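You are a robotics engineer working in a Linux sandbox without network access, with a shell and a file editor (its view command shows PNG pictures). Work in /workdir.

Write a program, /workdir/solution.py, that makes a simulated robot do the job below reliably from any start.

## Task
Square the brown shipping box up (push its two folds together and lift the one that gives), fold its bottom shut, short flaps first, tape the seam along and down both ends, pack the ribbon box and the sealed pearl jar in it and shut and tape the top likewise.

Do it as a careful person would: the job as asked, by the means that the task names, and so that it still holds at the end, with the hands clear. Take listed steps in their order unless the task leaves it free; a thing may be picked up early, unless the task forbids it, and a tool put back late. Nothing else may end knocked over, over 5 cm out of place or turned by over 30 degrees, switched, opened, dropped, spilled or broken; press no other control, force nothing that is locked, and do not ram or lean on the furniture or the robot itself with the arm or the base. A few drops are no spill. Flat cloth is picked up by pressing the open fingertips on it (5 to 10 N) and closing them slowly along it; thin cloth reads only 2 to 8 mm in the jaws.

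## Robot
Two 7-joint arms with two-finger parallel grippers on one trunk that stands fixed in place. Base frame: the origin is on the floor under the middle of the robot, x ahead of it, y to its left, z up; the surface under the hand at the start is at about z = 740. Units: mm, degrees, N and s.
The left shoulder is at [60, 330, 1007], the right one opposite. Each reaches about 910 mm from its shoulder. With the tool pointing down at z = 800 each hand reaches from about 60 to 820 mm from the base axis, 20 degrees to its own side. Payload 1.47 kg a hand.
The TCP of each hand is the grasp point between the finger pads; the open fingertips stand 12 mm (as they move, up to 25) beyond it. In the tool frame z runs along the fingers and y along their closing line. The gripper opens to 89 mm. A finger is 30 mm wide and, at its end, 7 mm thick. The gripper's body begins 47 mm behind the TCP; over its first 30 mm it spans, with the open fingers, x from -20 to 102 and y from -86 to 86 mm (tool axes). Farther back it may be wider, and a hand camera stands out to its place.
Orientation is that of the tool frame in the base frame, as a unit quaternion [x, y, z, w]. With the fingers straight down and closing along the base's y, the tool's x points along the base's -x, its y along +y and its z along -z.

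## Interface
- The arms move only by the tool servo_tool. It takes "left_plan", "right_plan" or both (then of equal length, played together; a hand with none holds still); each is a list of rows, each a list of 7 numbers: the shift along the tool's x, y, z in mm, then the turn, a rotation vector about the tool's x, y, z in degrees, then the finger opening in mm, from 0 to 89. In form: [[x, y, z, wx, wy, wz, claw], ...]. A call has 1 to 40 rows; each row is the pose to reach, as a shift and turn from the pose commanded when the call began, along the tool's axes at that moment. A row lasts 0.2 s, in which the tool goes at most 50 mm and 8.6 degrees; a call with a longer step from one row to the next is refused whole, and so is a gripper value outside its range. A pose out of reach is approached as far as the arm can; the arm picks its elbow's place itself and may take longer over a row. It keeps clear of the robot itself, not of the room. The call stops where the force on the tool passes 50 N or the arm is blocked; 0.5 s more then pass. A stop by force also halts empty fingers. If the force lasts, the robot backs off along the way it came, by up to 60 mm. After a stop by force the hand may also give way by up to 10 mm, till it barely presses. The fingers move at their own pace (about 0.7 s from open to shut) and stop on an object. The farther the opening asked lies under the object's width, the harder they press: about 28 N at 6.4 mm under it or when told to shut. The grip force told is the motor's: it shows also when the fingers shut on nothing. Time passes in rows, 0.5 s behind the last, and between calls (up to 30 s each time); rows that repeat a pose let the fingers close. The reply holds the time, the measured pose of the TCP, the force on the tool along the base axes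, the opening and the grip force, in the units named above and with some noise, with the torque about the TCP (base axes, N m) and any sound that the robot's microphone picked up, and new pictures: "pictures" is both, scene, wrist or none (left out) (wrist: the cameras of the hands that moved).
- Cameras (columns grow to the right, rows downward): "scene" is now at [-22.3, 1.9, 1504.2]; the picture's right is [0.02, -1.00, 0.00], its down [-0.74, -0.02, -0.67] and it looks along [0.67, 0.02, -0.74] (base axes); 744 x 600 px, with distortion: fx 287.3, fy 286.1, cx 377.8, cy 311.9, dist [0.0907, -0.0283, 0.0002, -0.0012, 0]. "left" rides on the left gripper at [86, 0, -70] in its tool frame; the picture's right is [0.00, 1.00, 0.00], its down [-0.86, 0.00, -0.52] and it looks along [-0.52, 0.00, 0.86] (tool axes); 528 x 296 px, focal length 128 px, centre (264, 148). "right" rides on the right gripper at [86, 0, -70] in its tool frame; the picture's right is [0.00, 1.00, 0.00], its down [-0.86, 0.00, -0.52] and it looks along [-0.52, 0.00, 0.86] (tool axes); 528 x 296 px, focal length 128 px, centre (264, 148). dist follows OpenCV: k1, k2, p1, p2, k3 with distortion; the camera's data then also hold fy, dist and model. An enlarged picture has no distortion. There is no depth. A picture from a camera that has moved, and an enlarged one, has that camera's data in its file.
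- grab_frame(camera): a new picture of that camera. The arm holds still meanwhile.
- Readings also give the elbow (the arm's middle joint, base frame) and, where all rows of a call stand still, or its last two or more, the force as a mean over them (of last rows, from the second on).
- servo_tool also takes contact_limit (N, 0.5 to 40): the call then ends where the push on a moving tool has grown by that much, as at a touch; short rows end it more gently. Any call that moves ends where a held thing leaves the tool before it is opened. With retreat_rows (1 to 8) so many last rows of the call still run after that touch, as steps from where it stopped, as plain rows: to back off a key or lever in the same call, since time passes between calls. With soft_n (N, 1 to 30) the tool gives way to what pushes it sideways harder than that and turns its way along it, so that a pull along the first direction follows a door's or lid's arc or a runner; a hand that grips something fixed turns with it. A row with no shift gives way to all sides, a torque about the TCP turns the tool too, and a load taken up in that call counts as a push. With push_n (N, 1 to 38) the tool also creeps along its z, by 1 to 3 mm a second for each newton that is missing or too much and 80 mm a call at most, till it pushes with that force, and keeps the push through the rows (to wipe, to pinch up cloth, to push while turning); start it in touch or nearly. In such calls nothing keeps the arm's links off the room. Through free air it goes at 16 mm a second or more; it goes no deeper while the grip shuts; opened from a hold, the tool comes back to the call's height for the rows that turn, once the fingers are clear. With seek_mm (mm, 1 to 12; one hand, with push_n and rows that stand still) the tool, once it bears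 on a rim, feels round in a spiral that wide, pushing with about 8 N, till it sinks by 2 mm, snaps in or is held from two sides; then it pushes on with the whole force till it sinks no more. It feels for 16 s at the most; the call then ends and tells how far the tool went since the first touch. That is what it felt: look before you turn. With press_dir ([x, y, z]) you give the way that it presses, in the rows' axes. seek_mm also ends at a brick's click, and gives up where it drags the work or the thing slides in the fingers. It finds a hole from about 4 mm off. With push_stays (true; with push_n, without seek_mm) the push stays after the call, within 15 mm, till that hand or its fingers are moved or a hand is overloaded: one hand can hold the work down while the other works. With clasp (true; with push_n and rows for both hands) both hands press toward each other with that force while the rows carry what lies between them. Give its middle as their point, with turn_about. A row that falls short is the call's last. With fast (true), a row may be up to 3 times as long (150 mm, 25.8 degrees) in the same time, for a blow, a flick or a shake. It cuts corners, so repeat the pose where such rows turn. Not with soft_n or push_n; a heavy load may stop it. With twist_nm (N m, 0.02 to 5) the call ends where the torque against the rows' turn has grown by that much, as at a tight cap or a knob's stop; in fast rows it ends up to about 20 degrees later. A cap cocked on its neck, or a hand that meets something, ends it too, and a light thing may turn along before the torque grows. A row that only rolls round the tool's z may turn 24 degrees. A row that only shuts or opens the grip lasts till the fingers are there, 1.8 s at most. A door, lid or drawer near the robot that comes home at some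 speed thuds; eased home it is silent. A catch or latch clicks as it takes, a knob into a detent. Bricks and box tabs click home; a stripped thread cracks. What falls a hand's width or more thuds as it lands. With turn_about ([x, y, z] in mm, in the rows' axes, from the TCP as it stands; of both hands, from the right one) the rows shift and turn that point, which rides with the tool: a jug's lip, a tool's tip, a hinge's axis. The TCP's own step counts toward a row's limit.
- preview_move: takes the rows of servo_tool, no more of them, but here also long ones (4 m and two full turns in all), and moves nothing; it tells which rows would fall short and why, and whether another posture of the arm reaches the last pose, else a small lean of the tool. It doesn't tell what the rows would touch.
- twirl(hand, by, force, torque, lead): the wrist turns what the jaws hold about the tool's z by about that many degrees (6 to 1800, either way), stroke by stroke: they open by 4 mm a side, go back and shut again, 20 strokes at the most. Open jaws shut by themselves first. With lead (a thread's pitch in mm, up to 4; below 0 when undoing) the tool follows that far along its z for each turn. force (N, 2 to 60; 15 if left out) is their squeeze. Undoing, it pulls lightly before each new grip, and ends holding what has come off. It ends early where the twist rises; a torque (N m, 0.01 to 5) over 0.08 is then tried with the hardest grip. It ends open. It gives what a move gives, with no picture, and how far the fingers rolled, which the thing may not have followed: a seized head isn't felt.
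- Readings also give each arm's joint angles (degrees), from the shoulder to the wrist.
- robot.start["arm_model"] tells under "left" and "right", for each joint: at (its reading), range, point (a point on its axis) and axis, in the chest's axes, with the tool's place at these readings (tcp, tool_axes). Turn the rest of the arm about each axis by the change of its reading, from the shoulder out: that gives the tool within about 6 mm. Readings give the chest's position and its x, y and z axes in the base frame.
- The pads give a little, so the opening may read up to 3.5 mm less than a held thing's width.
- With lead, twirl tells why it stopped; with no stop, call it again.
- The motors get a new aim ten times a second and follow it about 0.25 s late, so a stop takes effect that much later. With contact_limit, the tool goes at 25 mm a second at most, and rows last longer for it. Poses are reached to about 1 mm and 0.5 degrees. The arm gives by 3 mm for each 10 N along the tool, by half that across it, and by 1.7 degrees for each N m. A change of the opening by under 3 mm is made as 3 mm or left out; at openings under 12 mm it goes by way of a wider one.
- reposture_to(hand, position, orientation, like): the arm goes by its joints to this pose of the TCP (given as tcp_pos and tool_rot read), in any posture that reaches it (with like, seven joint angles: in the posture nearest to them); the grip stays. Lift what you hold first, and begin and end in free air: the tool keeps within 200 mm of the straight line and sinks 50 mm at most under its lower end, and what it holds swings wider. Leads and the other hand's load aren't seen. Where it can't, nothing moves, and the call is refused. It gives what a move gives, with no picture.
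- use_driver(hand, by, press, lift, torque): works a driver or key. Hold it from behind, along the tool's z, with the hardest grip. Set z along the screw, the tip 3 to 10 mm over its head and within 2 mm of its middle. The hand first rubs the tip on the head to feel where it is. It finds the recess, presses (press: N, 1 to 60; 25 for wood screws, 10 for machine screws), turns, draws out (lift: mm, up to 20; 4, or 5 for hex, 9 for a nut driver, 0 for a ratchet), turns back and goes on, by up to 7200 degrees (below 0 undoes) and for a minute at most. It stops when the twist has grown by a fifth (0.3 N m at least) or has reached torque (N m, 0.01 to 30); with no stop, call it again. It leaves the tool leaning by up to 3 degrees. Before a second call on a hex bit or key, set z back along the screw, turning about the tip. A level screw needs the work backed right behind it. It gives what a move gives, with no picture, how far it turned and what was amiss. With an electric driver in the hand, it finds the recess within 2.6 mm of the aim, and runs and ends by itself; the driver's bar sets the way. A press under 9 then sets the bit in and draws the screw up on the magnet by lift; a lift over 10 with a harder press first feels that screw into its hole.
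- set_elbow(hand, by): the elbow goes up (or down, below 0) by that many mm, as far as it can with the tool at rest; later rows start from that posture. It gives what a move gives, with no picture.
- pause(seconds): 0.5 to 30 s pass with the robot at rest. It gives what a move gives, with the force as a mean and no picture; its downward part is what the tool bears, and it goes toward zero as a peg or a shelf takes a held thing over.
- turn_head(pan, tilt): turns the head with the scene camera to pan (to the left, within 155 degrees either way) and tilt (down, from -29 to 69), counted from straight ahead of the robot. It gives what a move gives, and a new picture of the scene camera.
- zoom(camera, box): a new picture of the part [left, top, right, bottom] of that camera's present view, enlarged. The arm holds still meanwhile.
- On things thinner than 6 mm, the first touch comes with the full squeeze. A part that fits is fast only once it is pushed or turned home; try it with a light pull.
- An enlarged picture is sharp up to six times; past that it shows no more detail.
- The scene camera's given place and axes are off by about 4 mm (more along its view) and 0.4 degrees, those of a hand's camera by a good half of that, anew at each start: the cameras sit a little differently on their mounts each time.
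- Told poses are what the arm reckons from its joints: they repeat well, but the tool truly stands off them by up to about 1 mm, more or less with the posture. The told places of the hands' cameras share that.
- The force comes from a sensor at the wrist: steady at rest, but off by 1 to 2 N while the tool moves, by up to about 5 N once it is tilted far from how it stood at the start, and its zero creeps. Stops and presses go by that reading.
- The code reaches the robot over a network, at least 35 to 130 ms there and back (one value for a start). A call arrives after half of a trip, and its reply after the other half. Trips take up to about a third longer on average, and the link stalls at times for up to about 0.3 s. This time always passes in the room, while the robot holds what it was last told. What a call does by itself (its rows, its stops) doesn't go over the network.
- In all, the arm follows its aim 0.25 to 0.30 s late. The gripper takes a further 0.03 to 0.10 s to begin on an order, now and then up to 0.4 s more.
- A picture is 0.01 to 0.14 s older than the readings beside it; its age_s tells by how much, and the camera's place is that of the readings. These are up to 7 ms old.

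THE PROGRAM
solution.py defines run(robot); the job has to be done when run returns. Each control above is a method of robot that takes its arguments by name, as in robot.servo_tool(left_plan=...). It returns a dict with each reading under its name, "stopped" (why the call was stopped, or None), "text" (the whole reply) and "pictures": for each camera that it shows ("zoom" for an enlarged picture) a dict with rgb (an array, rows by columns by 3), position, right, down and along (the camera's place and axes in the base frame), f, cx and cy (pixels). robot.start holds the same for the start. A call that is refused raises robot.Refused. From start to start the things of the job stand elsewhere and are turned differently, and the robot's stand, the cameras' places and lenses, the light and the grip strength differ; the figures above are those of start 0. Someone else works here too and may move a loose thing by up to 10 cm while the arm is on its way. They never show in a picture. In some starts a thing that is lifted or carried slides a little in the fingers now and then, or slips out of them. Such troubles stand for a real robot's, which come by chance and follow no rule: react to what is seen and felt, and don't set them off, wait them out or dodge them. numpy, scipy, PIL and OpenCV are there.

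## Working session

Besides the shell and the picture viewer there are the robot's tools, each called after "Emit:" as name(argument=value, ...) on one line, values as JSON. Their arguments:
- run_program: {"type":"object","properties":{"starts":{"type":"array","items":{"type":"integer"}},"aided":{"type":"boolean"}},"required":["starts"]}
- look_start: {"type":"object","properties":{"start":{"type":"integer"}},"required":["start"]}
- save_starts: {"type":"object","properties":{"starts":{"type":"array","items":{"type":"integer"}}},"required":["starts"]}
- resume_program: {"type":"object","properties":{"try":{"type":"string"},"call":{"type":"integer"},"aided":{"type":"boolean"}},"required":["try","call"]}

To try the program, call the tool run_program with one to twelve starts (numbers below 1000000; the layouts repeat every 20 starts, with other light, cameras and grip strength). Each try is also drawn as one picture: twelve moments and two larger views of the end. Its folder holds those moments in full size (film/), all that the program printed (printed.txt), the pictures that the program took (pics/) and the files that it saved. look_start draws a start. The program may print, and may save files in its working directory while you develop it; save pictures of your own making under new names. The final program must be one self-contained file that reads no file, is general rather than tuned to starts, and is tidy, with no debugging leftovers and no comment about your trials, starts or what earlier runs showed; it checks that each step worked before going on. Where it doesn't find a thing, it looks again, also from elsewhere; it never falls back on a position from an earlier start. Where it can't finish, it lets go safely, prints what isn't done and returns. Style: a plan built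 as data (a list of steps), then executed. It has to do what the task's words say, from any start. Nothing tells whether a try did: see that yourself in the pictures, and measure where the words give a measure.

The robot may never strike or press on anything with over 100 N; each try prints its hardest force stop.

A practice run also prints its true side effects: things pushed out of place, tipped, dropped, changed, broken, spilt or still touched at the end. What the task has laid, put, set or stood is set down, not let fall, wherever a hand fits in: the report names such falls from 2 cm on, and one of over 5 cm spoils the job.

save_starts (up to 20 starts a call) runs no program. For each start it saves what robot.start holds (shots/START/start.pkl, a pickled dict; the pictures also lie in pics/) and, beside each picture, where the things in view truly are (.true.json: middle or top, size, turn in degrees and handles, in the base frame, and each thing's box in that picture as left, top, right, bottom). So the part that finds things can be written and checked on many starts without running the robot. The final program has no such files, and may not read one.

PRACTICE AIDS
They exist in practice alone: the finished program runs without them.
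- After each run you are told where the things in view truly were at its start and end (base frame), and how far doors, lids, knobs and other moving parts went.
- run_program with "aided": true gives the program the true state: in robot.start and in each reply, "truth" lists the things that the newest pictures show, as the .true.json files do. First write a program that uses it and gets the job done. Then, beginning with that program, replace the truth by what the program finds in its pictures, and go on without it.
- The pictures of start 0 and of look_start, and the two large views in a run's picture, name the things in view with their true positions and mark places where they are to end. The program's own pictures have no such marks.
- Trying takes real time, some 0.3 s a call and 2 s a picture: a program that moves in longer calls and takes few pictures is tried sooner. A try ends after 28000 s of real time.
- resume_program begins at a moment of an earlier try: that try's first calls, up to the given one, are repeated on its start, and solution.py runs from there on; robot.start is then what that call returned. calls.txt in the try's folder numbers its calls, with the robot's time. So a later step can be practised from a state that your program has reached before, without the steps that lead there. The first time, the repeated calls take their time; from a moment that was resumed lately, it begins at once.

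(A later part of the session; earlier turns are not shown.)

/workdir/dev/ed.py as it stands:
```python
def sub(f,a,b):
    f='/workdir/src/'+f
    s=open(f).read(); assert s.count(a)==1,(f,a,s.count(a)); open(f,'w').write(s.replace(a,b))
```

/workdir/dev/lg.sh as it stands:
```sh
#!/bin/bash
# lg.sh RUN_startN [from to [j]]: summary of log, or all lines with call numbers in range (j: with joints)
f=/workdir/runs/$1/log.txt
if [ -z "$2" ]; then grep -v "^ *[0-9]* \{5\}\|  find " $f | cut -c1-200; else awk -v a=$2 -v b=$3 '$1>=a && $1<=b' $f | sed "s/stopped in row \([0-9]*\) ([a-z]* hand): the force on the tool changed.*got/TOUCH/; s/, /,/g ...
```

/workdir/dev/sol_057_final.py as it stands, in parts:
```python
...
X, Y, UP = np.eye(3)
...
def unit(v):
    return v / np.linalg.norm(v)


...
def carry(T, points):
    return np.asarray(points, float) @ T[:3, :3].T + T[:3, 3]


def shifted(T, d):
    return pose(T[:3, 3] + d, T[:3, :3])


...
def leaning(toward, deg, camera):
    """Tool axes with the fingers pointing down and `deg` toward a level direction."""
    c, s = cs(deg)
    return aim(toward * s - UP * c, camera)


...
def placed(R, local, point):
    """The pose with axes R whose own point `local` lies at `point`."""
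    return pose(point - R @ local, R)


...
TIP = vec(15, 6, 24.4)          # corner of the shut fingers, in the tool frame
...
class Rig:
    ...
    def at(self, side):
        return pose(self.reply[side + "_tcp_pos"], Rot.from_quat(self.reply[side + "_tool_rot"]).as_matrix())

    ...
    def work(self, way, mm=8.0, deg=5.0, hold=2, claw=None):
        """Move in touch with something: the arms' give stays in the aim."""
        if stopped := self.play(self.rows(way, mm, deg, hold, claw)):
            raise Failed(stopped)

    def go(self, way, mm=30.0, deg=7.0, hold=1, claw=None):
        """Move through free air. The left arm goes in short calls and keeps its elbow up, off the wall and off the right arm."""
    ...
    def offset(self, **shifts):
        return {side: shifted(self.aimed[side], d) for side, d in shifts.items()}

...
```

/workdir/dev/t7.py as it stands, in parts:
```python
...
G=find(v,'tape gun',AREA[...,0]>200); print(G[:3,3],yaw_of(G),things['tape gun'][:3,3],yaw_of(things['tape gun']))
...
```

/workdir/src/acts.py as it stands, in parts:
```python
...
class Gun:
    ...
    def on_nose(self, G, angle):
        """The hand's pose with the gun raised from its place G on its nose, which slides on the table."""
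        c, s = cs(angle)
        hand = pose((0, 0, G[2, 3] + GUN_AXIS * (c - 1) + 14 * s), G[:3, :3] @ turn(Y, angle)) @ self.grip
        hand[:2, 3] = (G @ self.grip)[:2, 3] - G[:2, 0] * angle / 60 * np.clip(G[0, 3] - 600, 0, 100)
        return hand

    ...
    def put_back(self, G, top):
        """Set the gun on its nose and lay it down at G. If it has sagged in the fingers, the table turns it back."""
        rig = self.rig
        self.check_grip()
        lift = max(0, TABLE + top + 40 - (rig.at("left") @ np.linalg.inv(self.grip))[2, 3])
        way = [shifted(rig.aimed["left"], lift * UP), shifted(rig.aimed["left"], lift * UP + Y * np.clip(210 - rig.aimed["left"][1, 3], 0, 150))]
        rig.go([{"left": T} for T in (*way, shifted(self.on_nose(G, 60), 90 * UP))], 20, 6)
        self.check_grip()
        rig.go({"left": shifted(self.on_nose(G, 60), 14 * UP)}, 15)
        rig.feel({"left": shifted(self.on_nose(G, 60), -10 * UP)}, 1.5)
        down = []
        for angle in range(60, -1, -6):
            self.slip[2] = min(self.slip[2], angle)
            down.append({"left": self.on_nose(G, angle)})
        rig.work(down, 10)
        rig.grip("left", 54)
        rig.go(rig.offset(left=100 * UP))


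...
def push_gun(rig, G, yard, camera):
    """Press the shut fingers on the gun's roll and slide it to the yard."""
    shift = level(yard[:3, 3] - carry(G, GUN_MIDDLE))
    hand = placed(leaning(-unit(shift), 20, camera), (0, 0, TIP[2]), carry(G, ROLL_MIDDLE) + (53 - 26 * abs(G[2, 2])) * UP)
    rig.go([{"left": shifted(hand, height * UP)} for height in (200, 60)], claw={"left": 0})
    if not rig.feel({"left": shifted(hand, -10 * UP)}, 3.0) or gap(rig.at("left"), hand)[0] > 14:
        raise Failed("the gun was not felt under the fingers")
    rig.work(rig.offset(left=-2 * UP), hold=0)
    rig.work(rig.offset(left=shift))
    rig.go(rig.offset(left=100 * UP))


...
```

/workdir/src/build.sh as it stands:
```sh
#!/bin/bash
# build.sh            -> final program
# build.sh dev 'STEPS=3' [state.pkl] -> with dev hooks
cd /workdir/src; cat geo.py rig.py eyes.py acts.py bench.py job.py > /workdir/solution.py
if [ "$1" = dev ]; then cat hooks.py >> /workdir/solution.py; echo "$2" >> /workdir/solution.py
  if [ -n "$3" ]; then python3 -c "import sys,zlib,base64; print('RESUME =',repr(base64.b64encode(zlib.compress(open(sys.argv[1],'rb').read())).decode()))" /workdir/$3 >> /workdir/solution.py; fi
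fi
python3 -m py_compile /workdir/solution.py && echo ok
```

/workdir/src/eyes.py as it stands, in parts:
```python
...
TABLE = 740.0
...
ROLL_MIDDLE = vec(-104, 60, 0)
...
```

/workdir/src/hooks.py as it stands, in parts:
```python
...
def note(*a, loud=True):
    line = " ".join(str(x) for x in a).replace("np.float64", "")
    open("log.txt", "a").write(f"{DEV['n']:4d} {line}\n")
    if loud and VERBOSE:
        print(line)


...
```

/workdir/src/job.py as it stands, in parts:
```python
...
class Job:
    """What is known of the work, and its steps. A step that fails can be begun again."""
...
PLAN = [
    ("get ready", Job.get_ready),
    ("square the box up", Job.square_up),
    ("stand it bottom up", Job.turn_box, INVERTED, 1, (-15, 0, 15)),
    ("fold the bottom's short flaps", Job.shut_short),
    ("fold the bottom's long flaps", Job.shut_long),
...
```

```bash
cd /workdir && dev/lg.sh 061_start15 | head -60; dev/lg.sh 061_start15 100 125
```

```text
   0 == 0 get ready t=0
  14 == 1 square the box up t=23
  15   layout 190.0 605.0 () (([340.0, 0.0], -15), (0, 120))
  27   layout 190.0 605.0 () ('stay', (-20, 120))
  46   box 104.0 (79369, [348.2, -76.1], (-7.9), (10.6), [0.0, 0.0, -0.0, 0.0]) true [348.5, -76.0, 841.5] -98.0 lw=78
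  46 == 2 stand it bottom up t=97
  47   box 104.0 (79358, [347.8, -76.2], (-8.3), (10.6), [-0.0, 4.0, -0.0, 0.0]) true [348.5, -76.0, 841.5] -98.0 lw=78
  65   box 104.0 (110283, [419.9, 119.1], (-0.9), (9.9), [0.0, -0.0, 2.0, 0.0]) true None -91.0 lw=78
  85   box 104.0 None true [417.0, 119.0, 871.0] -180.0 lw=89
  85   box 131.0 (95003, [417.3, 119.7], (0.4), (1.7), [-0.0, 2.0, 1.0, -0.0]) true [417.0, 119.0, 871.0] -180.0 lw=89
  85 == 3 drop t=169
  86   box 131.0 (98394, [417.4, 119.7], (0.4), (1.5), [-0.0, 1.0, 1.0, -0.0]) true [417.0, 119.0, 871.0] -180.0 lw=89
 100 dropped at 0.3
 102 == 4 tidy t=198
 103   fallen ([312.6, 253.4, 788.0], 9, 0) true ([311.0, 252.0, 788.0], 8.0)
 103   >> push_gun
 112   fallen ([308.9, 246.8, 788.0], 9, 0) true ([307.0, 246.0, 788.0], 8.0)
 112   >> push_gun
 122   fallen ([305.4, 237.5, 788.0], 6, 0) true ([304.0, 236.0, 789.0], 6.0)
 122   >> push_gun
 132   fallen ([302.6, 227.5, 788.0], 6, 0) true ([302.0, 226.0, 789.0], 5.0)
 132   >> push_gun
 142   fallen ([301.6, 220.9, 788.0], 5, 0) true ([300.0, 219.0, 789.0], 5.0)
 142   >> push_gun
 152   fallen ([300.9, 215.6, 788.0], 5, 0) true ([300.0, 214.0, 789.0], 5.0)
 152   >> push_gun
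 162   fallen ([299.9, 209.8, 788.0], 5, 0) true ([299.0, 209.0, 789.0], 5.0)
 162   >> push_gun
 172   fallen ([298.1, 204.1, 788.0], 5, 0) true ([298.0, 203.0, 789.0], 5.0)
 172   >> push_gun
 179 !! FAILED the gun does not come back to its place [('tidy_gun', 1377)]
 181 == 4 tidy t=399
 182   fallen ([297.2, 197.5, 788.0], 6, 0) true ([296.0, 196.0, 789.0], 6.0)
 182   >> push_gun
 193   fallen ([295.9, 192.1, 788.0], 7, 0) true ([295.0, 190.0, 789.0], 7.0)
 193   >> push_gun
 203   fallen ([294.7, 187.3, 788.0], 7, 0) true ([295.0, 186.0, 789.0], 7.0)
 203   >> push_gun
 214   fallen ([293.6, 182.8, 788.0], 7, 0) true ([293.0, 181.0, 789.0], 8.0)
 214   >> push_gun
 225   fallen ([292.5, 178.6, 788.0], 8, 0) true ([293.0, 177.0, 789.0], 8.0)
 225   >> push_gun
 235   fallen ([293.6, 173.9, 788.0], 9, 0) true ([293.0, 172.0, 789.0], 9.0)
 235   >> push_gun
 246   fallen ([278.8, 164.9, 788.0], 10, 0) true ([295.0, 168.0, 789.0], 10.0)
 246   >> push_gun
 257   fallen ([293.9, 165.0, 788.0], 15, 0) true ([293.0, 163.0, 789.0], 15.0)
 257   >> push_gun
 264 !! FAILED the gun does not come back to its place [('tidy_gun', 1377)]
 266 == 4 tidy t=617
 267   fallen ([294.2, 159.4, 788.0], 15, 0) true ([293.0, 158.0, 789.0], 16.0)
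 267   >> push_gun
 277   fallen ([154.1, 152.8, 767.0], 16, -1) true ([295.0, 153.0, 789.0], 16.0)
 277   >> push_gun
 289   fallen ([533.0, 372.9, 788.0], 8, 0) true ([531.0, 371.0, 789.0], 8.0)
 289   >> tip_gun
 301   fallen ([421.8, 401.6, 769.0], -10, 1) true ([421.0, 400.0, 769.0], -9.0)
 301   >> swing_gun
 313   fallen ([400.5, 340.7, 769.0], -5, 1) true ([400.0, 339.0, 769.0], -4.0)
 313 == 5 drop t=725
 100 grip:200 l[355,321,1048] F[1.6,-2.7,0.0] w59.5 
 100 dropped at 0.3
 101 park:208 l[355,321,1049] F[1.8,-2.1,-0.2] w59.5 r[380,-330,1129] F[-0.1,0.0,0.2] w0.0 
 102 park:210 l[380,400,1130] F[0.6,-0.2,0.1] w59.5 r[380,-330,1130] F[0.1,0.2,0.1] w0.0 
 102 == 4 tidy t=198
 103 zoom scene ['tidy_gun:1357','zoom:501'] 
 103 fallen ([312.6,253.4,788.0],9,0) true ([311.0,252.0,788.0],8.0)
 103 >> push_gun
 104 push_gun:932 l[355,266,1040] F[-0.2,-0.4,0.0] w0.0 
 105 push_gun:932 l[355,266,929] F[-0.5,-1.0,-0.3] w0.0 
 106 push_gun:933 l[356,267,872] F[-0.2,-0.5,0.0] w0.0 TOUCH 
 107 push_gun:935 l[357,267,871] F[-1.0,-0.2,4.5] w0.0 
 108 push_gun:936 l[472,424,869] F[-0.3,-0.7,0.1] w0.0 
 109 push_gun:937 l[472,424,969] F[-0.5,-0.5,-0.2] w0.0 
 110 park:208 l[473,424,1050] F[-0.1,-0.8,-0.2] w0.0 r[380,-330,1130] F[0.0,-0.2,0.1] w0.0 
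 111 park:210 l[380,400,1131] F[0.1,-0.4,0.0] w0.0 r[380,-330,1130] F[0.1,0.0,0.1] w0.0 
 112 zoom scene ['tidy_gun:1357','zoom:501'] 
 112 fallen ([308.9,246.8,788.0],9,0) true ([307.0,246.0,788.0],8.0)
 112 >> push_gun
 113 push_gun:932 l[361,306,1088] F[-0.2,-0.1,-0.4] w0.0 
 114 push_gun:932 l[351,260,1012] F[-0.2,-0.7,0.1] w0.0 
 115 push_gun:932 l[352,260,928] F[0.0,-0.8,-0.3] w0.0 
 116 push_gun:933 l[353,260,871] F[-0.4,-0.5,0.7] w0.0 TOUCH 
 117 push_gun:935 l[353,260,871] F[0.2,-0.5,4.1] w0.0 
 118 push_gun:936 l[473,424,869] F[-0.4,-0.3,0.2] w0.0 
 119 push_gun:937 l[473,424,969] F[0.0,-0.9,-0.3] w0.0 
 120 park:208 l[473,424,1050] F[0.2,-0.2,0.1] w0.0 r[380,-330,1130] F[-0.2,0.0,0.0] w0.0 
 121 park:210 l[380,400,1130] F[0.3,-0.4,0.0] w0.0 r[380,-330,1130] F[0.0,0.0,0.0] w0.0 
 122 zoom scene ['tidy_gun:1357','zoom:501'] 
 122 fallen ([305.4,237.5,788.0],6,0) true ([304.0,236.0,789.0],6.0)
 122 >> push_gun
 123 push_gun:932 l[360,298,1089] F[-0.4,-0.2,-0.2] w0.0 
 124 push_gun:932 l[349,248,1014] F[-0.5,-0.3,0.3] w0.0 
 125 push_gun:932 l[349,248,930] F[-1.0,-0.7,0.4] w0.0 
```

```bash
cd /workdir && for s in 15 12 16 4; do echo "== $s"; grep -n "fallen\|push_gun:93[356]" runs/061_start$s/log.txt | sed 's/|.*//; s/  */ /g' | cut -c1-130 | awk '/fallen/{f=$0} /push_gun:935/{a=$4 $5 $6 $7 $8 $9} /push_gun:936/{print f, "|", a, "|", $4 $5 $6 $7 $8 $9}' | awk 'NR<=3 || NR%4==0' | cut -c1-200; done
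```

```text
== 15
130: 103 fallen ([312.6, 253.4, 788.0], 9, 0) true ([311.0, 252.0, 788.0], 8.0) | l[357,267,871]F[-1.0,-0.2,4.5] | l[472,424,869]F[-0.3,-0.7,0.1]
141: 112 fallen ([308.9, 246.8, 788.0], 9, 0) true ([307.0, 246.0, 788.0], 8.0) | l[353,260,871]F[0.2,-0.5,4.1] | l[473,424,869]F[-0.4,-0.3,0.2]
153: 122 fallen ([305.4, 237.5, 788.0], 6, 0) true ([304.0, 236.0, 789.0], 6.0) | l[350,248,871]F[-0.1,-0.7,4.2] | l[474,421,868]F[-0.2,-0.6,0.0]
165: 132 fallen ([302.6, 227.5, 788.0], 6, 0) true ([302.0, 226.0, 789.0], 5.0) | l[347,238,871]F[-0.7,-0.2,4.7] | l[472,421,868]F[0.0,-0.8,-0.1]
213: 172 fallen ([298.1, 204.1, 788.0], 5, 0) true ([298.0, 203.0, 789.0], 5.0) | l[343,214,871]F[-0.4,-0.5,4.3] | l[472,421,868]F[-0.3,-0.3,-0.3]
265: 214 fallen ([293.6, 182.8, 788.0], 7, 0) true ([293.0, 181.0, 789.0], 8.0) | l[337,195,873]F[-0.7,0.1,4.8] | l[472,424,871]F[-0.1,-0.4,0.1]
316: 257 fallen ([293.9, 165.0, 788.0], 15, 0) true ([293.0, 163.0, 789.0], 15.0) | l[336,183,873]F[-1.0,0.2,4.6] | l[470,430,872]F[-0.1,-0.4,0.0]
414: 335 fallen ([335.3, 359.2, 767.0], 6, -1) true ([335.0, 355.0, 767.0], 3.0) | l[384,354,828]F[1.8,-2.5,3.5] | l[475,368,825]F[0.8,-1.2,-0.4]
629: 510 fallen ([293.2, 229.9, 769.0], -14, 1) true ([293.0, 228.0, 769.0], -14.0) | l[338,236,824]F[-1.4,-0.7,5.1] | l[474,386,822]F[-0.5,-1.0,0.1]
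677: 550 fallen ([293.5, 230.0, 769.0], -15, 1) true ([293.0, 228.0, 769.0], -14.0) | l[338,236,824]F[-2.2,-0.7,5.2] | l[475,386,822]F[-0.5,-0.7,0.4]
727: 590 fallen ([293.5, 230.2, 769.0], -15, 1) true ([293.0, 228.0, 769.0], -14.0) | l[339,236,824]F[-0.7,-0.3,2.7] | l[474,386,822]F[-0.6,-1.0,0.3]
776: 631 fallen ([293.1, 230.0, 769.0], -15, 1) true ([293.0, 228.0, 769.0], -14.0) | l[339,235,824]F[-0.7,-0.5,5.0] | l[474,386,823]F[-0.9,-1.2,-0.3]
826: 671 fallen ([293.5, 230.1, 769.0], -15, 1) true ([293.0, 228.0, 769.0], -14.0) | l[339,236,824]F[-0.2,-0.7,4.7] | l[474,386,823]F[0.2,-0.5,0.0]
874: 711 fallen ([293.5, 230.0, 769.0], -14, 1) true ([293.0, 228.0, 769.0], -14.0) | l[339,236,824]F[-1.9,-0.7,5.3] | l[474,386,823]F[-0.6,-0.9,0.1]
== 12
137: 102 fallen ([268.5, 216.5, 769.0], -17, 1) true ([268.0, 215.0, 769.0], -16.0) | l[315,220,824]F[-1.1,0.9,4.7] | l[476,356,822]F[0.4,0.3,-0.3]
149: 112 fallen ([268.4, 216.5, 769.0], -17, 1) true ([268.0, 215.0, 769.0], -16.0) | l[314,219,825]F[-1.5,0.6,5.0] | l[474,355,824]F[0.1,-0.1,-0.3]
161: 122 fallen ([268.5, 216.5, 769.0], -17, 1) true ([268.0, 215.0, 769.0], -16.0) | l[314,219,825]F[-1.3,1.2,4.9] | l[475,355,823]F[0.2,0.1,-0.1]
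173: 132 fallen ([268.5, 216.4, 769.0], -17, 1) true ([268.0, 215.0, 769.0], -16.0) | l[314,220,825]F[-1.0,1.2,5.1] | l[475,355,823]F[0.2,0.4,-0.2]
221: 172 fallen ([268.3, 216.4, 769.0], -17, 1) true ([268.0, 214.0, 769.0], -16.0) | l[314,220,824]F[-1.0,0.7,4.6] | l[476,355,824]F[0.1,0.1,-0.1]
272: 213 fallen ([268.6, 215.9, 769.0], -17, 1) true ([268.0, 214.0, 769.0], -16.0) | l[314,219,825]F[-1.1,0.9,4.4] | l[474,356,822]F[-0.2,0.7,0.1]
320: 253 fallen ([267.6, 216.0, 769.0], -17, 1) true ([268.0, 214.0, 769.0], -16.0) | l[313,220,825]F[-1.9,0.8,5.9] | l[474,357,823]F[-0.5,0.8,-0.2]
371: 294 fallen ([268.4, 215.7, 769.0], -17, 1) true ([268.0, 214.0, 769.0], -16.0) | l[315,219,824]F[-1.9,1.0,5.1] | l[476,355,822]F[-0.7,0.7,0.2]
419: 334 fallen ([267.6, 215.7, 769.0], -17, 1) true ([268.0, 214.0, 769.0], -16.0) | l[314,219,825]F[-0.5,1.2,5.0] | l[475,356,823]F[-0.3,0.5,-0.2]
== 16
187: 148 fallen ([281.8, 421.6, 767.0], 59, -1) true ([286.0, 426.0, 767.0], 58.0) | l[319,454,828]F[0.7,0.3,2.8] | l[464,515,826]F[-0.6,0.4,-0.5]
198: 157 fallen ([285.1, 423.3, 767.0], 59, -1) true ([288.0, 427.0, 769.0], 58.0) | l[321,454,826]F[-1.5,-0.1,4.4] | l[464,516,824]F[-0.9,0.4,-0.5]
294: 235 fallen ([236.1, 410.1, 769.0], -4, 1) true ([241.0, 413.0, 769.0], -4.0) | l[283,420,826]F[-2.1,0.0,5.2] | l[475,493,826]F[-2.2,-1.0,4.7]
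== 4
```

```bash
cd /workdir; ls runs/061_start12 runs/061_start12/film | head -40
```

```text
runs/061_start12:
calls.txt
film
film.png
log.txt
pics
printed.txt
solution.py
state_00_000.pkl
state_01_014.pkl
state_02_061.pkl
state_03_083.pkl
state_04_101.pkl
state_04_181.pkl
state_04_262.pkl

runs/061_start12/film:
00_0s.png
01_20s.png
02_58s.png
03_87s.png
04_132s.png
05_171s.png
06_244s.png
07_307s.png
08_439s.png
09_544s.png
10_715s.png
11_797s.png
```

```bash
cd /workdir && cat dev/ed.py; cat > /tmp/e1.py <<'EOF'
from ed import sub
sub("acts.py", '''    hand = placed(leaning(-unit(shift), 20, camera), (0, 0, TIP[2]), carry(G, ROLL_MIDDLE) + (53 - 26 * abs(G[2, 2])) * UP)
''', '''    hand = placed(leaning(-unit(shift), 20, camera), (0, 0, TIP[2]), carry(G, ROLL_MIDDLE) - 15 * unit(shift) + (53 - 26 * abs(G[2, 2])) * UP)
''')
sub("acts.py", '''    rig.work(rig.offset(left=-2 * UP), hold=0)
    rig.work(rig.offset(left=shift))
''', '''    rig.work(rig.offset(left=-6 * UP), hold=0)
    for k in (0.03, 0.03, 0.04, 0.1, 0.2, 0.6): rig.work(rig.offset(left=k * shift))
''')
EOF
dev/py /tmp/e1.py; ls runs/061_start15/*.pkl runs/061_start16/*.pkl; dev/lg.sh 061_start16 | sed -n 1,60p | grep -n "==\|fallen" | head -30
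cat > src/x6.py <<'EOF'
for _n in ("push_gun", "swing_gun", "tip_gun", "flip_gun"):
    def _w(*a, _f=globals()[_n], _n=_n):
        note("  >>", _n); _f(*a)
    globals()[_n] = _w
PLAN[3:] = [("tidy", Job.tidy_gun)] * 9
TRIES = 1
EOF
src/build.sh dev "$(cat src/x6.py)" runs/061_start12/state_04_101.pkl
```

```text
def sub(f,a,b):
    f='/workdir/src/'+f
    s=open(f).read(); assert s.count(a)==1,(f,a,s.count(a)); open(f,'w').write(s.replace(a,b))
runs/061_start15/state_00_000.pkl
runs/061_start15/state_01_014.pkl
runs/061_start15/state_02_046.pkl
runs/061_start15/state_03_085.pkl
runs/061_start15/state_04_102.pkl
runs/061_start15/state_04_181.pkl
runs/061_start15/state_04_266.pkl
runs/061_start15/state_05_313.pkl
runs/061_start15/state_06_334.pkl
runs/061_start15/state_07_394.pkl
runs/061_start15/state_08_411.pkl
runs/061_start15/state_09_472.pkl
runs/061_start15/state_10_489.pkl
runs/061_start15/state_10_569.pkl
runs/061_start15/state_10_650.pkl
runs/061_start16/state_00_000.pkl
runs/061_start16/state_01_015.pkl
runs/061_start16/state_02_047.pkl
runs/061_start16/state_03_085.pkl
runs/061_start16/state_04_102.pkl
runs/061_start16/state_05_127.pkl
runs/061_start16/state_06_147.pkl
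runs/061_start16/state_07_216.pkl
runs/061_start16/state_08_234.pkl
runs/061_start16/state_09_258.pkl
runs/061_start16/state_10_277.pkl
runs/061_start16/state_10_286.pkl
runs/061_start16/state_10_295.pkl
1:   0 == 0 get ready t=0
2:  15 == 1 square the box up t=25
6:  47 == 2 stand it bottom up t=98
11:  85 == 3 drop t=161
14: 102 == 4 tidy t=188
15: 103   fallen ([336.5, 430.9, 788.0], 15, 0) true ([343.0, 435.0, 787.0], 12.0)
17: 115   fallen ([418.9, 466.4, 769.0], 0, 1) true ([426.0, 469.0, 769.0], 1.0)
19: 127   fallen ([560.0, 463.8, 769.0], -9, 1) true None
20: 127 == 5 drop t=236
23: 147 == 6 tidy t=271
24: 148   fallen ([281.8, 421.6, 767.0], 59, -1) true ([286.0, 426.0, 767.0], 58.0)
26: 157   fallen ([285.1, 423.3, 767.0], 59, -1) true ([288.0, 427.0, 769.0], 58.0)
28: 166   fallen ([342.8, 446.7, 767.0], 60, -1) true ([348.0, 451.0, 767.0], 59.0)
30: 178   fallen ([404.1, 484.6, 767.0], 138, -1) true ([410.0, 488.0, 767.0], 140.0)
32: 191   fallen ([427.1, 492.8, 767.0], 179, -1) true ([431.0, 496.0, 767.0], -180.0)
34: 204   fallen ([395.9, 490.3, 769.0], -2, 1) true ([402.0, 493.0, 769.0], -1.0)
36: 216   fallen ([560.4, 462.8, 769.0], -10, 1) true None
37: 216 == 7 drop t=434
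40: 234 == 8 tidy t=465
41: 235   fallen ([236.1, 410.1, 769.0], -4, 1) true ([241.0, 413.0, 769.0], -4.0)
43: 245   fallen ([426.1, 484.0, 769.0], -5, 1) true ([433.0, 487.0, 769.0], -4.0)
45: 258   fallen ([561.6, 465.0, 769.0], -9, 1) true None
46: 258 == 9 drop t=515
49: 277 == 10 tidy t=546
50: 278   fallen None true None
51: 279   fallen None true None
52: 280   fallen None true None
53: 282   fallen None true None
54: 285   fallen None true None
55: 286 !! FAILED the fallen gun is not to be seen [('tidy_gun', 1359), ('seek', 1156)]
ok
```

Emit:
resume_program(try="061_start12", call=101, aided=true)

```text
start 12: the program ran to its end; ended at 248 s after 28 calls; force stops 0; side effects: none; picture: runs/062_start12/film.png
truly, at the start (base frame, mm): ribbon box middle [578.0, -273.0, 764.0], turned 82.0 degrees; brown shipping box inside top [365.0, 108.0, 813.0], turned -103.0 degrees; sealed pearl jar middle [357.0, -218.0, 771.0], turned -153.0 degrees; brown shipping box left bottom flap middle [335.0, 146.0, 748.0], turned to 0.0 degrees (shut 90.0, open 0.0); brown shipping box left wall middle [425.0, 126.0, 748.0], turned to 2.0 degrees (shut 90.0, open 0.0); brown shipping box front bottom flap middle [324.0, 117.0, 742.0], turned to 0.0 degrees (shut 90.0, open 0.0); brown shipping box back top flap middle [482.0, -61.0, 751.0], turned to 0.0 degrees (shut 90.0, open 0.0); brown shipping box back wall middle [388.0, -40.0, 751.0], turned to 178.0 degrees (shut 90.0, open 0.0); brown shipping box left top flap middle [515.0, 105.0, 748.0], turned to 0.0 degrees (shut 90.0, open 0.0); brown shipping box back bottom flap middle [294.0, -19.0, 751.0], turned to 0.0 degrees (shut 90.0, open 0.0); brown shipping box front top flap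 middle [512.0, 75.0, 742.0], turned to 0.0 degrees (shut 90.0, open 0.0); red tape gun middle [498.0, 286.0, 769.0], turned 0.0 degrees; yarn peg middle [395.0, -565.0, 789.0], turned 90.0 degrees; yarn peg middle [445.0, -565.0, 789.0], turned 90.0 degrees; yarn peg middle [495.0, -565.0, 789.0], turned 90.0 degrees
truly, at the end (base frame, mm): brown shipping box middle [442.0, 118.0, 871.0], turned -174.0 degrees; ribbon box middle [645.0, -396.0, 764.0], turned 79.0 degrees; brown shipping box inside top [450.0, 47.0, 926.0], turned -174.0 degrees; sealed pearl jar middle [357.0, -219.0, 771.0], turned -154.0 degrees; brown shipping box front bottom flap middle [442.0, 118.0, 968.0], turned to 0.0 degrees (shut 90.0, open 0.0); brown shipping box back bottom flap middle [446.0, -25.0, 968.0], turned to 0.0 degrees (shut 90.0, open 0.0); brown shipping box right bottom flap middle [343.0, 35.0, 964.0], turned to 0.0 degrees (shut 90.0, open 0.0); red tape gun middle [496.0, 284.0, 769.0], turned -1.0 degrees; brown shipping box back wall middle [446.0, -25.0, 871.0], turned to 95.1 degrees (shut 90.0, open 0.0); yarn peg middle [395.0, -565.0, 789.0], turned 90.0 degrees; yarn peg middle [445.0, -565.0, 789.0], turned 90.0 degrees; brown shipping box left bottom flap middle [545.0, 57.0, 964.0], turned to 0.0 degrees (shut 90.0, open 0.0); yarn peg middle [495.0, -565.0, 789.0], turned 90.0 degrees; yarn peg middle [545.0, -565.0, 789.0], turned 90.0 degrees; brown shipping box right wall middle [343.0, 35.0, 871.0], turned to 84.9 degrees (shut 90.0, open 0.0)
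truly, parts that move: brown shipping box left bottom flap turns from 90 (shut) to 0 (open) degrees: 0 at the start, 0 to 0 on the way, 0 at the end; brown shipping box left wall turns from 90 (shut) to 0 (open) degrees: 2 at the start, 2 to 135 on the way, 84.9 at the end; brown shipping box front bottom flap turns from 90 (shut) to 0 (open) degrees: 0 at the start, 0 to 0 on the way, 0 at the end; brown shipping box back top flap turns from 90 (shut) to 0 (open) degrees: 0 at the start, 0 to 0.2 on the way, 0.2 at the end; brown shipping box back wall turns from 90 (shut) to 0 (open) degrees: 178 at the start, 45 to 178 on the way, 95.1 at the end; brown shipping box left top flap turns from 90 (shut) to 0 (open) degrees: 0 at the start, 0 to 0 on the way, 0 at the end; brown shipping box back bottom flap turns from 90 (shut) to 0 (open) degrees: 0 at the start, 0 to 0 on the way, 0 at the end; brown shipping box front top flap turns from 90 (shut) to 0 (open) degrees: 0 at the start, 0 to 0.4 on the way, 0.4 at the end
The box is packed and taped.
```

```bash
cd /workdir && dev/lg.sh 062_start12 100 118; src/build.sh dev "$(cat src/x6.py)" runs/061_start15/state_04_102.pkl
```

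```text
 101 == 4 tidy t=194
 102 zoom scene ['tidy_gun:1357','zoom:501'] 
 102 fallen ([268.6,216.4,769.0],-17,1) true ([268.0,215.0,769.0],-16.0)
 102 >> push_gun
 103 push_gun:932 l[332,281,1060] F[0.2,0.1,0.2] w0.0 
 104 push_gun:932 l[304,210,963] F[-0.2,0.4,-0.1] w0.0 
 105 push_gun:932 l[304,209,878] F[0.2,0.2,-0.1] w0.0 
 106 push_gun:933 l[304,210,826] F[0.3,0.4,-0.1] w0.0 TOUCH 
 107 push_gun:935 l[304,210,825] F[-3.9,1.8,15.3] w0.0 
 108 push_gun:936 l[311,212,825] F[-2.7,-3.2,14.1] w0.0 
 109 push_gun:936 l[315,217,825] F[-1.6,-2.2,13.7] w0.0 
 110 push_gun:936 l[321,222,825] F[-4.3,-3.7,15.5] w0.0 
 111 push_gun:936 l[337,235,825] F[-2.4,-4.0,14.3] w0.0 
 112 push_gun:936 l[369,263,825] F[-3.3,-3.4,15.2] w0.0 
 113 push_gun:936 l[464,344,825] F[-4.4,-3.4,13.9] w0.0 
 114 push_gun:937 l[463,347,920] F[0.6,0.2,-0.4] w0.0 
 115 park:208 l[463,347,1050] F[0.2,0.1,-0.1] w0.0 r[381,-329,1130] F[0.3,0.2,0.2] w0.0 
 116 park:210 l[380,399,1130] F[0.3,0.3,-0.2] w0.0 r[380,-330,1130] F[-0.1,0.1,0.1] w0.0 
 117 zoom scene ['tidy_gun:1357','zoom:501'] 
 117 fallen ([428.9,348.1,769.0],-16,1) true ([428.0,348.0,769.0],-15.0)
 117 >> swing_gun
 118 lead_gun:942 l[365,366,1024] F[0.3,0.6,-0.3] w54.0 
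ok
```

Emit:
resume_program(try="061_start15", call=102, aided=true)

```text
start 15: the program ran to its end; ended at 342 s after 67 calls; force stops 0; side effects: none; picture: runs/063_start15/film.png
truly, at the start (base frame, mm): ribbon box middle [486.0, -239.0, 764.0], turned 160.0 degrees; brown shipping box inside top [333.0, 106.0, 813.0], turned -63.0 degrees; sealed pearl jar middle [391.0, -340.0, 771.0], turned -67.0 degrees; brown shipping box left top flap middle [451.0, 199.0, 748.0], turned to 0.0 degrees (shut 90.0, open 0.0); brown shipping box front top flap middle [468.0, 174.0, 742.0], turned to 0.0 degrees (shut 90.0, open 0.0); brown shipping box left wall middle [368.0, 157.0, 748.0], turned to 2.0 degrees (shut 90.0, open 0.0); brown shipping box back top flap middle [531.0, 49.0, 751.0], turned to 0.0 degrees (shut 90.0, open 0.0); brown shipping box back wall middle [444.0, 5.0, 751.0], turned to 178.0 degrees (shut 90.0, open 0.0); brown shipping box left bottom flap middle [286.0, 116.0, 748.0], turned to 0.0 degrees (shut 90.0, open 0.0); brown shipping box front bottom flap middle [296.0, 87.0, 742.0], turned to 0.0 degrees (shut 90.0, open 0.0); brown shipping box back bottom flap middle [358.0, -38.0, 751.0], turned to 0.0 degrees (shut 90.0, open 0.0); red tape gun middle [401.0, 340.0, 769.0], turned -3.0 degrees; leaflet middle [707.0, -49.0, 873.0], turned -92.0 degrees; yarn peg middle [395.0, -515.0, 789.0], turned 90.0 degrees; yarn peg middle [445.0, -515.0, 789.0], turned 90.0 degrees; yarn peg middle [345.0, -515.0, 789.0], turned 90.0 degrees
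truly, at the end (base frame, mm): brown shipping box middle [418.0, 191.0, 871.0], turned -180.0 degrees; ribbon box middle [486.0, -239.0, 764.0], turned 160.0 degrees; brown shipping box inside top [418.0, 119.0, 926.0], turned -180.0 degrees; sealed pearl jar middle [391.0, -340.0, 771.0], turned -67.0 degrees; brown shipping box front bottom flap middle [418.0, 191.0, 968.0], turned to 0.0 degrees (shut 90.0, open 0.0); brown shipping box right bottom flap middle [315.0, 119.0, 964.0], turned to 0.1 degrees (shut 90.0, open 0.0); brown shipping box left bottom flap middle [519.0, 120.0, 964.0], turned to 0.0 degrees (shut 90.0, open 0.0); red tape gun middle [401.0, 339.0, 769.0], turned -4.0 degrees; yarn peg middle [395.0, -515.0, 789.0], turned 90.0 degrees; yarn peg middle [345.0, -515.0, 789.0], turned 90.0 degrees; brown shipping box right wall middle [315.0, 118.0, 871.0], turned to 89.1 degrees (shut 90.0, open 0.0); brown shipping box back bottom flap middle [417.0, 47.0, 968.0], turned to 0.0 degrees (shut 90.0, open 0.0); yarn peg middle [445.0, -515.0, 789.0], turned 90.0 degrees; yarn peg middle [495.0, -515.0, 789.0], turned 90.0 degrees; brown shipping box left wall middle [519.0, 120.0, 871.0], turned to 89.1 degrees (shut 90.0, open 0.0); brown shipping box front top flap middle [418.0, 191.0, 775.0], turned to -0.1 degrees (shut 90.0, open 0.0)
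truly, parts that move: brown shipping box left top flap turns from 90 (shut) to 0 (open) degrees: 0 at the start, 0 to 0 on the way, 0 at the end; brown shipping box front top flap turns from 90 (shut) to 0 (open) degrees: 0 at the start, -0.1 to 0.1 on the way, -0.1 at the end; brown shipping box left wall turns from 90 (shut) to 0 (open) degrees: 2 at the start, 2 to 135 on the way, 89.1 at the end; brown shipping box back top flap turns from 90 (shut) to 0 (open) degrees: 0 at the start, 0 to 0.2 on the way, 0.2 at the end; brown shipping box back wall turns from 90 (shut) to 0 (open) degrees: 178 at the start, 45 to 178 on the way, 90.9 at the end; brown shipping box left bottom flap turns from 90 (shut) to 0 (open) degrees: 0 at the start, 0 to 0 on the way, 0 at the end; brown shipping box front bottom flap turns from 90 (shut) to 0 (open) degrees: 0 at the start, 0 to 0 on the way, 0 at the end; brown shipping box back bottom flap turns from 90 (shut) to 0 (open) degrees: 0 at the start, 0 to 0 on the way, 0 at the end
The box is packed and taped.
```

```bash
cd /workdir; dev/lg.sh 063_start15 | head; dev/lg.sh 063_start15 102 135 | grep "push_gun:93[3-6]\|fallen\|>>"
```

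```text
 102 == 4 tidy t=198
 103   fallen ([312.5, 253.5, 788.0], 9, 0) true ([311.0, 252.0, 788.0], 8.0)
 103   >> push_gun
 118   fallen ([357.8, 353.6, 767.0], -36, -1) true ([358.0, 353.0, 767.0], -40.0)
 118   >> swing_gun
 130   fallen ([417.1, 400.7, 767.0], -98, -1) true ([416.0, 400.0, 767.0], -100.0)
 130   >> swing_gun
 144   fallen ([429.0, 425.8, 767.0], 179, -1) true ([427.0, 425.0, 767.0], -179.0)
 144   >> flip_gun
 157   fallen ([413.6, 425.8, 769.0], -2, 1) true ([413.0, 424.0, 769.0], -1.0)
 103 fallen ([312.5,253.5,788.0],9,0) true ([311.0,252.0,788.0],8.0)
 103 >> push_gun
 107 push_gun:933 l[347,254,873] F[-0.2,-0.5,-0.4] w0.0 TOUCH 
 108 push_gun:935 l[349,254,872] F[-1.3,0.1,12.0] w0.0 
 109 push_gun:936 l[354,257,872] F[0.5,-5.1,12.3] w0.0 
 110 push_gun:936 l[358,262,873] F[0.8,-4.3,12.4] w0.0 
 111 push_gun:936 l[362,269,874] F[0.4,-3.8,15.5] w0.0 
 112 push_gun:936 l[375,286,874] F[1.6,-1.4,15.2] w0.0 
 113 push_gun:936 l[397,319,871] F[0.3,1.2,9.0] w0.0 
 114 push_gun:936 l[464,412,866] F[-0.5,-0.6,0.3] w0.0 
 118 fallen ([357.8,353.6,767.0],-36,-1) true ([358.0,353.0,767.0],-40.0)
 118 >> swing_gun
 130 fallen ([417.1,400.7,767.0],-98,-1) true ([416.0,400.0,767.0],-100.0)
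 130 >> swing_gun
```

```bash
cd /workdir && cat > /tmp/e2.py <<'EOF'
from ed import sub
sub("acts.py", '''    for k in (0.03, 0.03, 0.04, 0.1, 0.2, 0.6): rig.work(rig.offset(left=k * shift))
''', '''    rig.work(rig.offset(left=shift))
''')
sub("acts.py", '''        lift = max(0, TABLE + top + 40 - (rig.at("left") @ np.linalg.inv(self.grip))[2, 3])
        way = [shifted(rig.aimed["left"], lift * UP), shifted(rig.aimed["left"], lift * UP + Y * np.clip(210 - rig.aimed["left"][1, 3], 0, 150))]
        rig.go([{"left": T} for T in (*way, shifted(self.on_nose(G, 60), 90 * UP))], 20, 6)
''', '''        over = shifted(rig.aimed["left"], UP * max(0, TABLE + top + 40 - (rig.at("left") @ np.linalg.inv(self.grip))[2, 3]))
        beside = shifted(over, Y * np.clip(G[1, 3] - over[1, 3], 0, 140))
        rig.go([{"left": T} for T in (over, beside, shifted(self.on_nose(G, 60), 40 * UP))], 20, 6)
''')
EOF
dev/py /tmp/e2.py; cat dev/ch.py; cat dev/t7.py; ls /tmp/things_* 2>/dev/null | wc -l
```

```text
"""First wide views of all runs, with the things found in them."""
from rv import *
import os,re
def views():
    seen={}
    for d in sorted(glob.glob('/workdir/runs/0*_start*')):
        n=int(re.search(r'start(\d+)',d)[1]); r=int(os.path.basename(d)[:3])
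        z=sorted(glob.glob(d+'/pics/*_zoom.png'))
        if r>=46 and z and int(os.path.basename(z[0])[:3])<9 and r not in (50,52,53,55): seen[n]=z[0]
    for n,f in sorted(seen.items()):
        p=json.load(open(f[:-4]+'.json')); p['rgb']=cv2.imread(f)[...,::-1].copy()
        yield n,p
def things(n,v):
    c=f'/tmp/things_{n}.pkl'
    if not os.path.exists(c): pickle.dump({k:find(v,k,AREA[...,0]>200) for k in THINGS},open(c,'wb'))
    return pickle.load(open(c,'rb'))
import ch,pc
from rv import *
def ld(f,table=None):
    p=json.load(open(f[:-4]+'.json')); p['rgb']=cv2.imread(f)[...,::-1].copy(); return p['rgb'],View(p,np.eye(4),table)
T=pc.table('057_start115'); rgb0,v0=ld(T[min(T)]); rgb,v=ld(T[233],v0.table)
things={k:find(v0,k,AREA[...,0]>200) for k in THINGS}; b=Bench(v0,things)
top=np.dstack([v.level(rgb[...,c],AREA) for c in range(3)]).astype(np.uint8)
top[b.fixed&~morph(b.fixed,cv2.MORPH_ERODE,3)]=(0,0,255)
top=cv2.resize(top[::-1,::-1],None,fx=3,fy=3,interpolation=cv2.INTER_NEAREST)
cv2.imwrite('/workdir/pics/t7a.png',top[...,::-1]); cv2.imwrite('/workdir/pics/t7b.png',rgb[...,::-1])
G=find(v,'tape gun',AREA[...,0]>200); print(G[:3,3],yaw_of(G),things['tape gun'][:3,3],yaw_of(things['tape gun']))
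print([(x,AREA[(x-100)//5][b.fixed[(x-100)//5]&(AREA[0,:,1]>300)][:,1].min(initial=999)) for x in range(250,700,50)])
d=[]
for n,p in ch.views():
    v=View(p); o=ch.things(n,v)
    for k in ('pearl jar','ribbon box'):
        J=find(v,k,AREA[...,0]>200); d.append((-1 if J is None else round(gap(J,o[k])[0],1),n,k))
print(sorted(d)[:2],sorted(d)[-5:])
70
```

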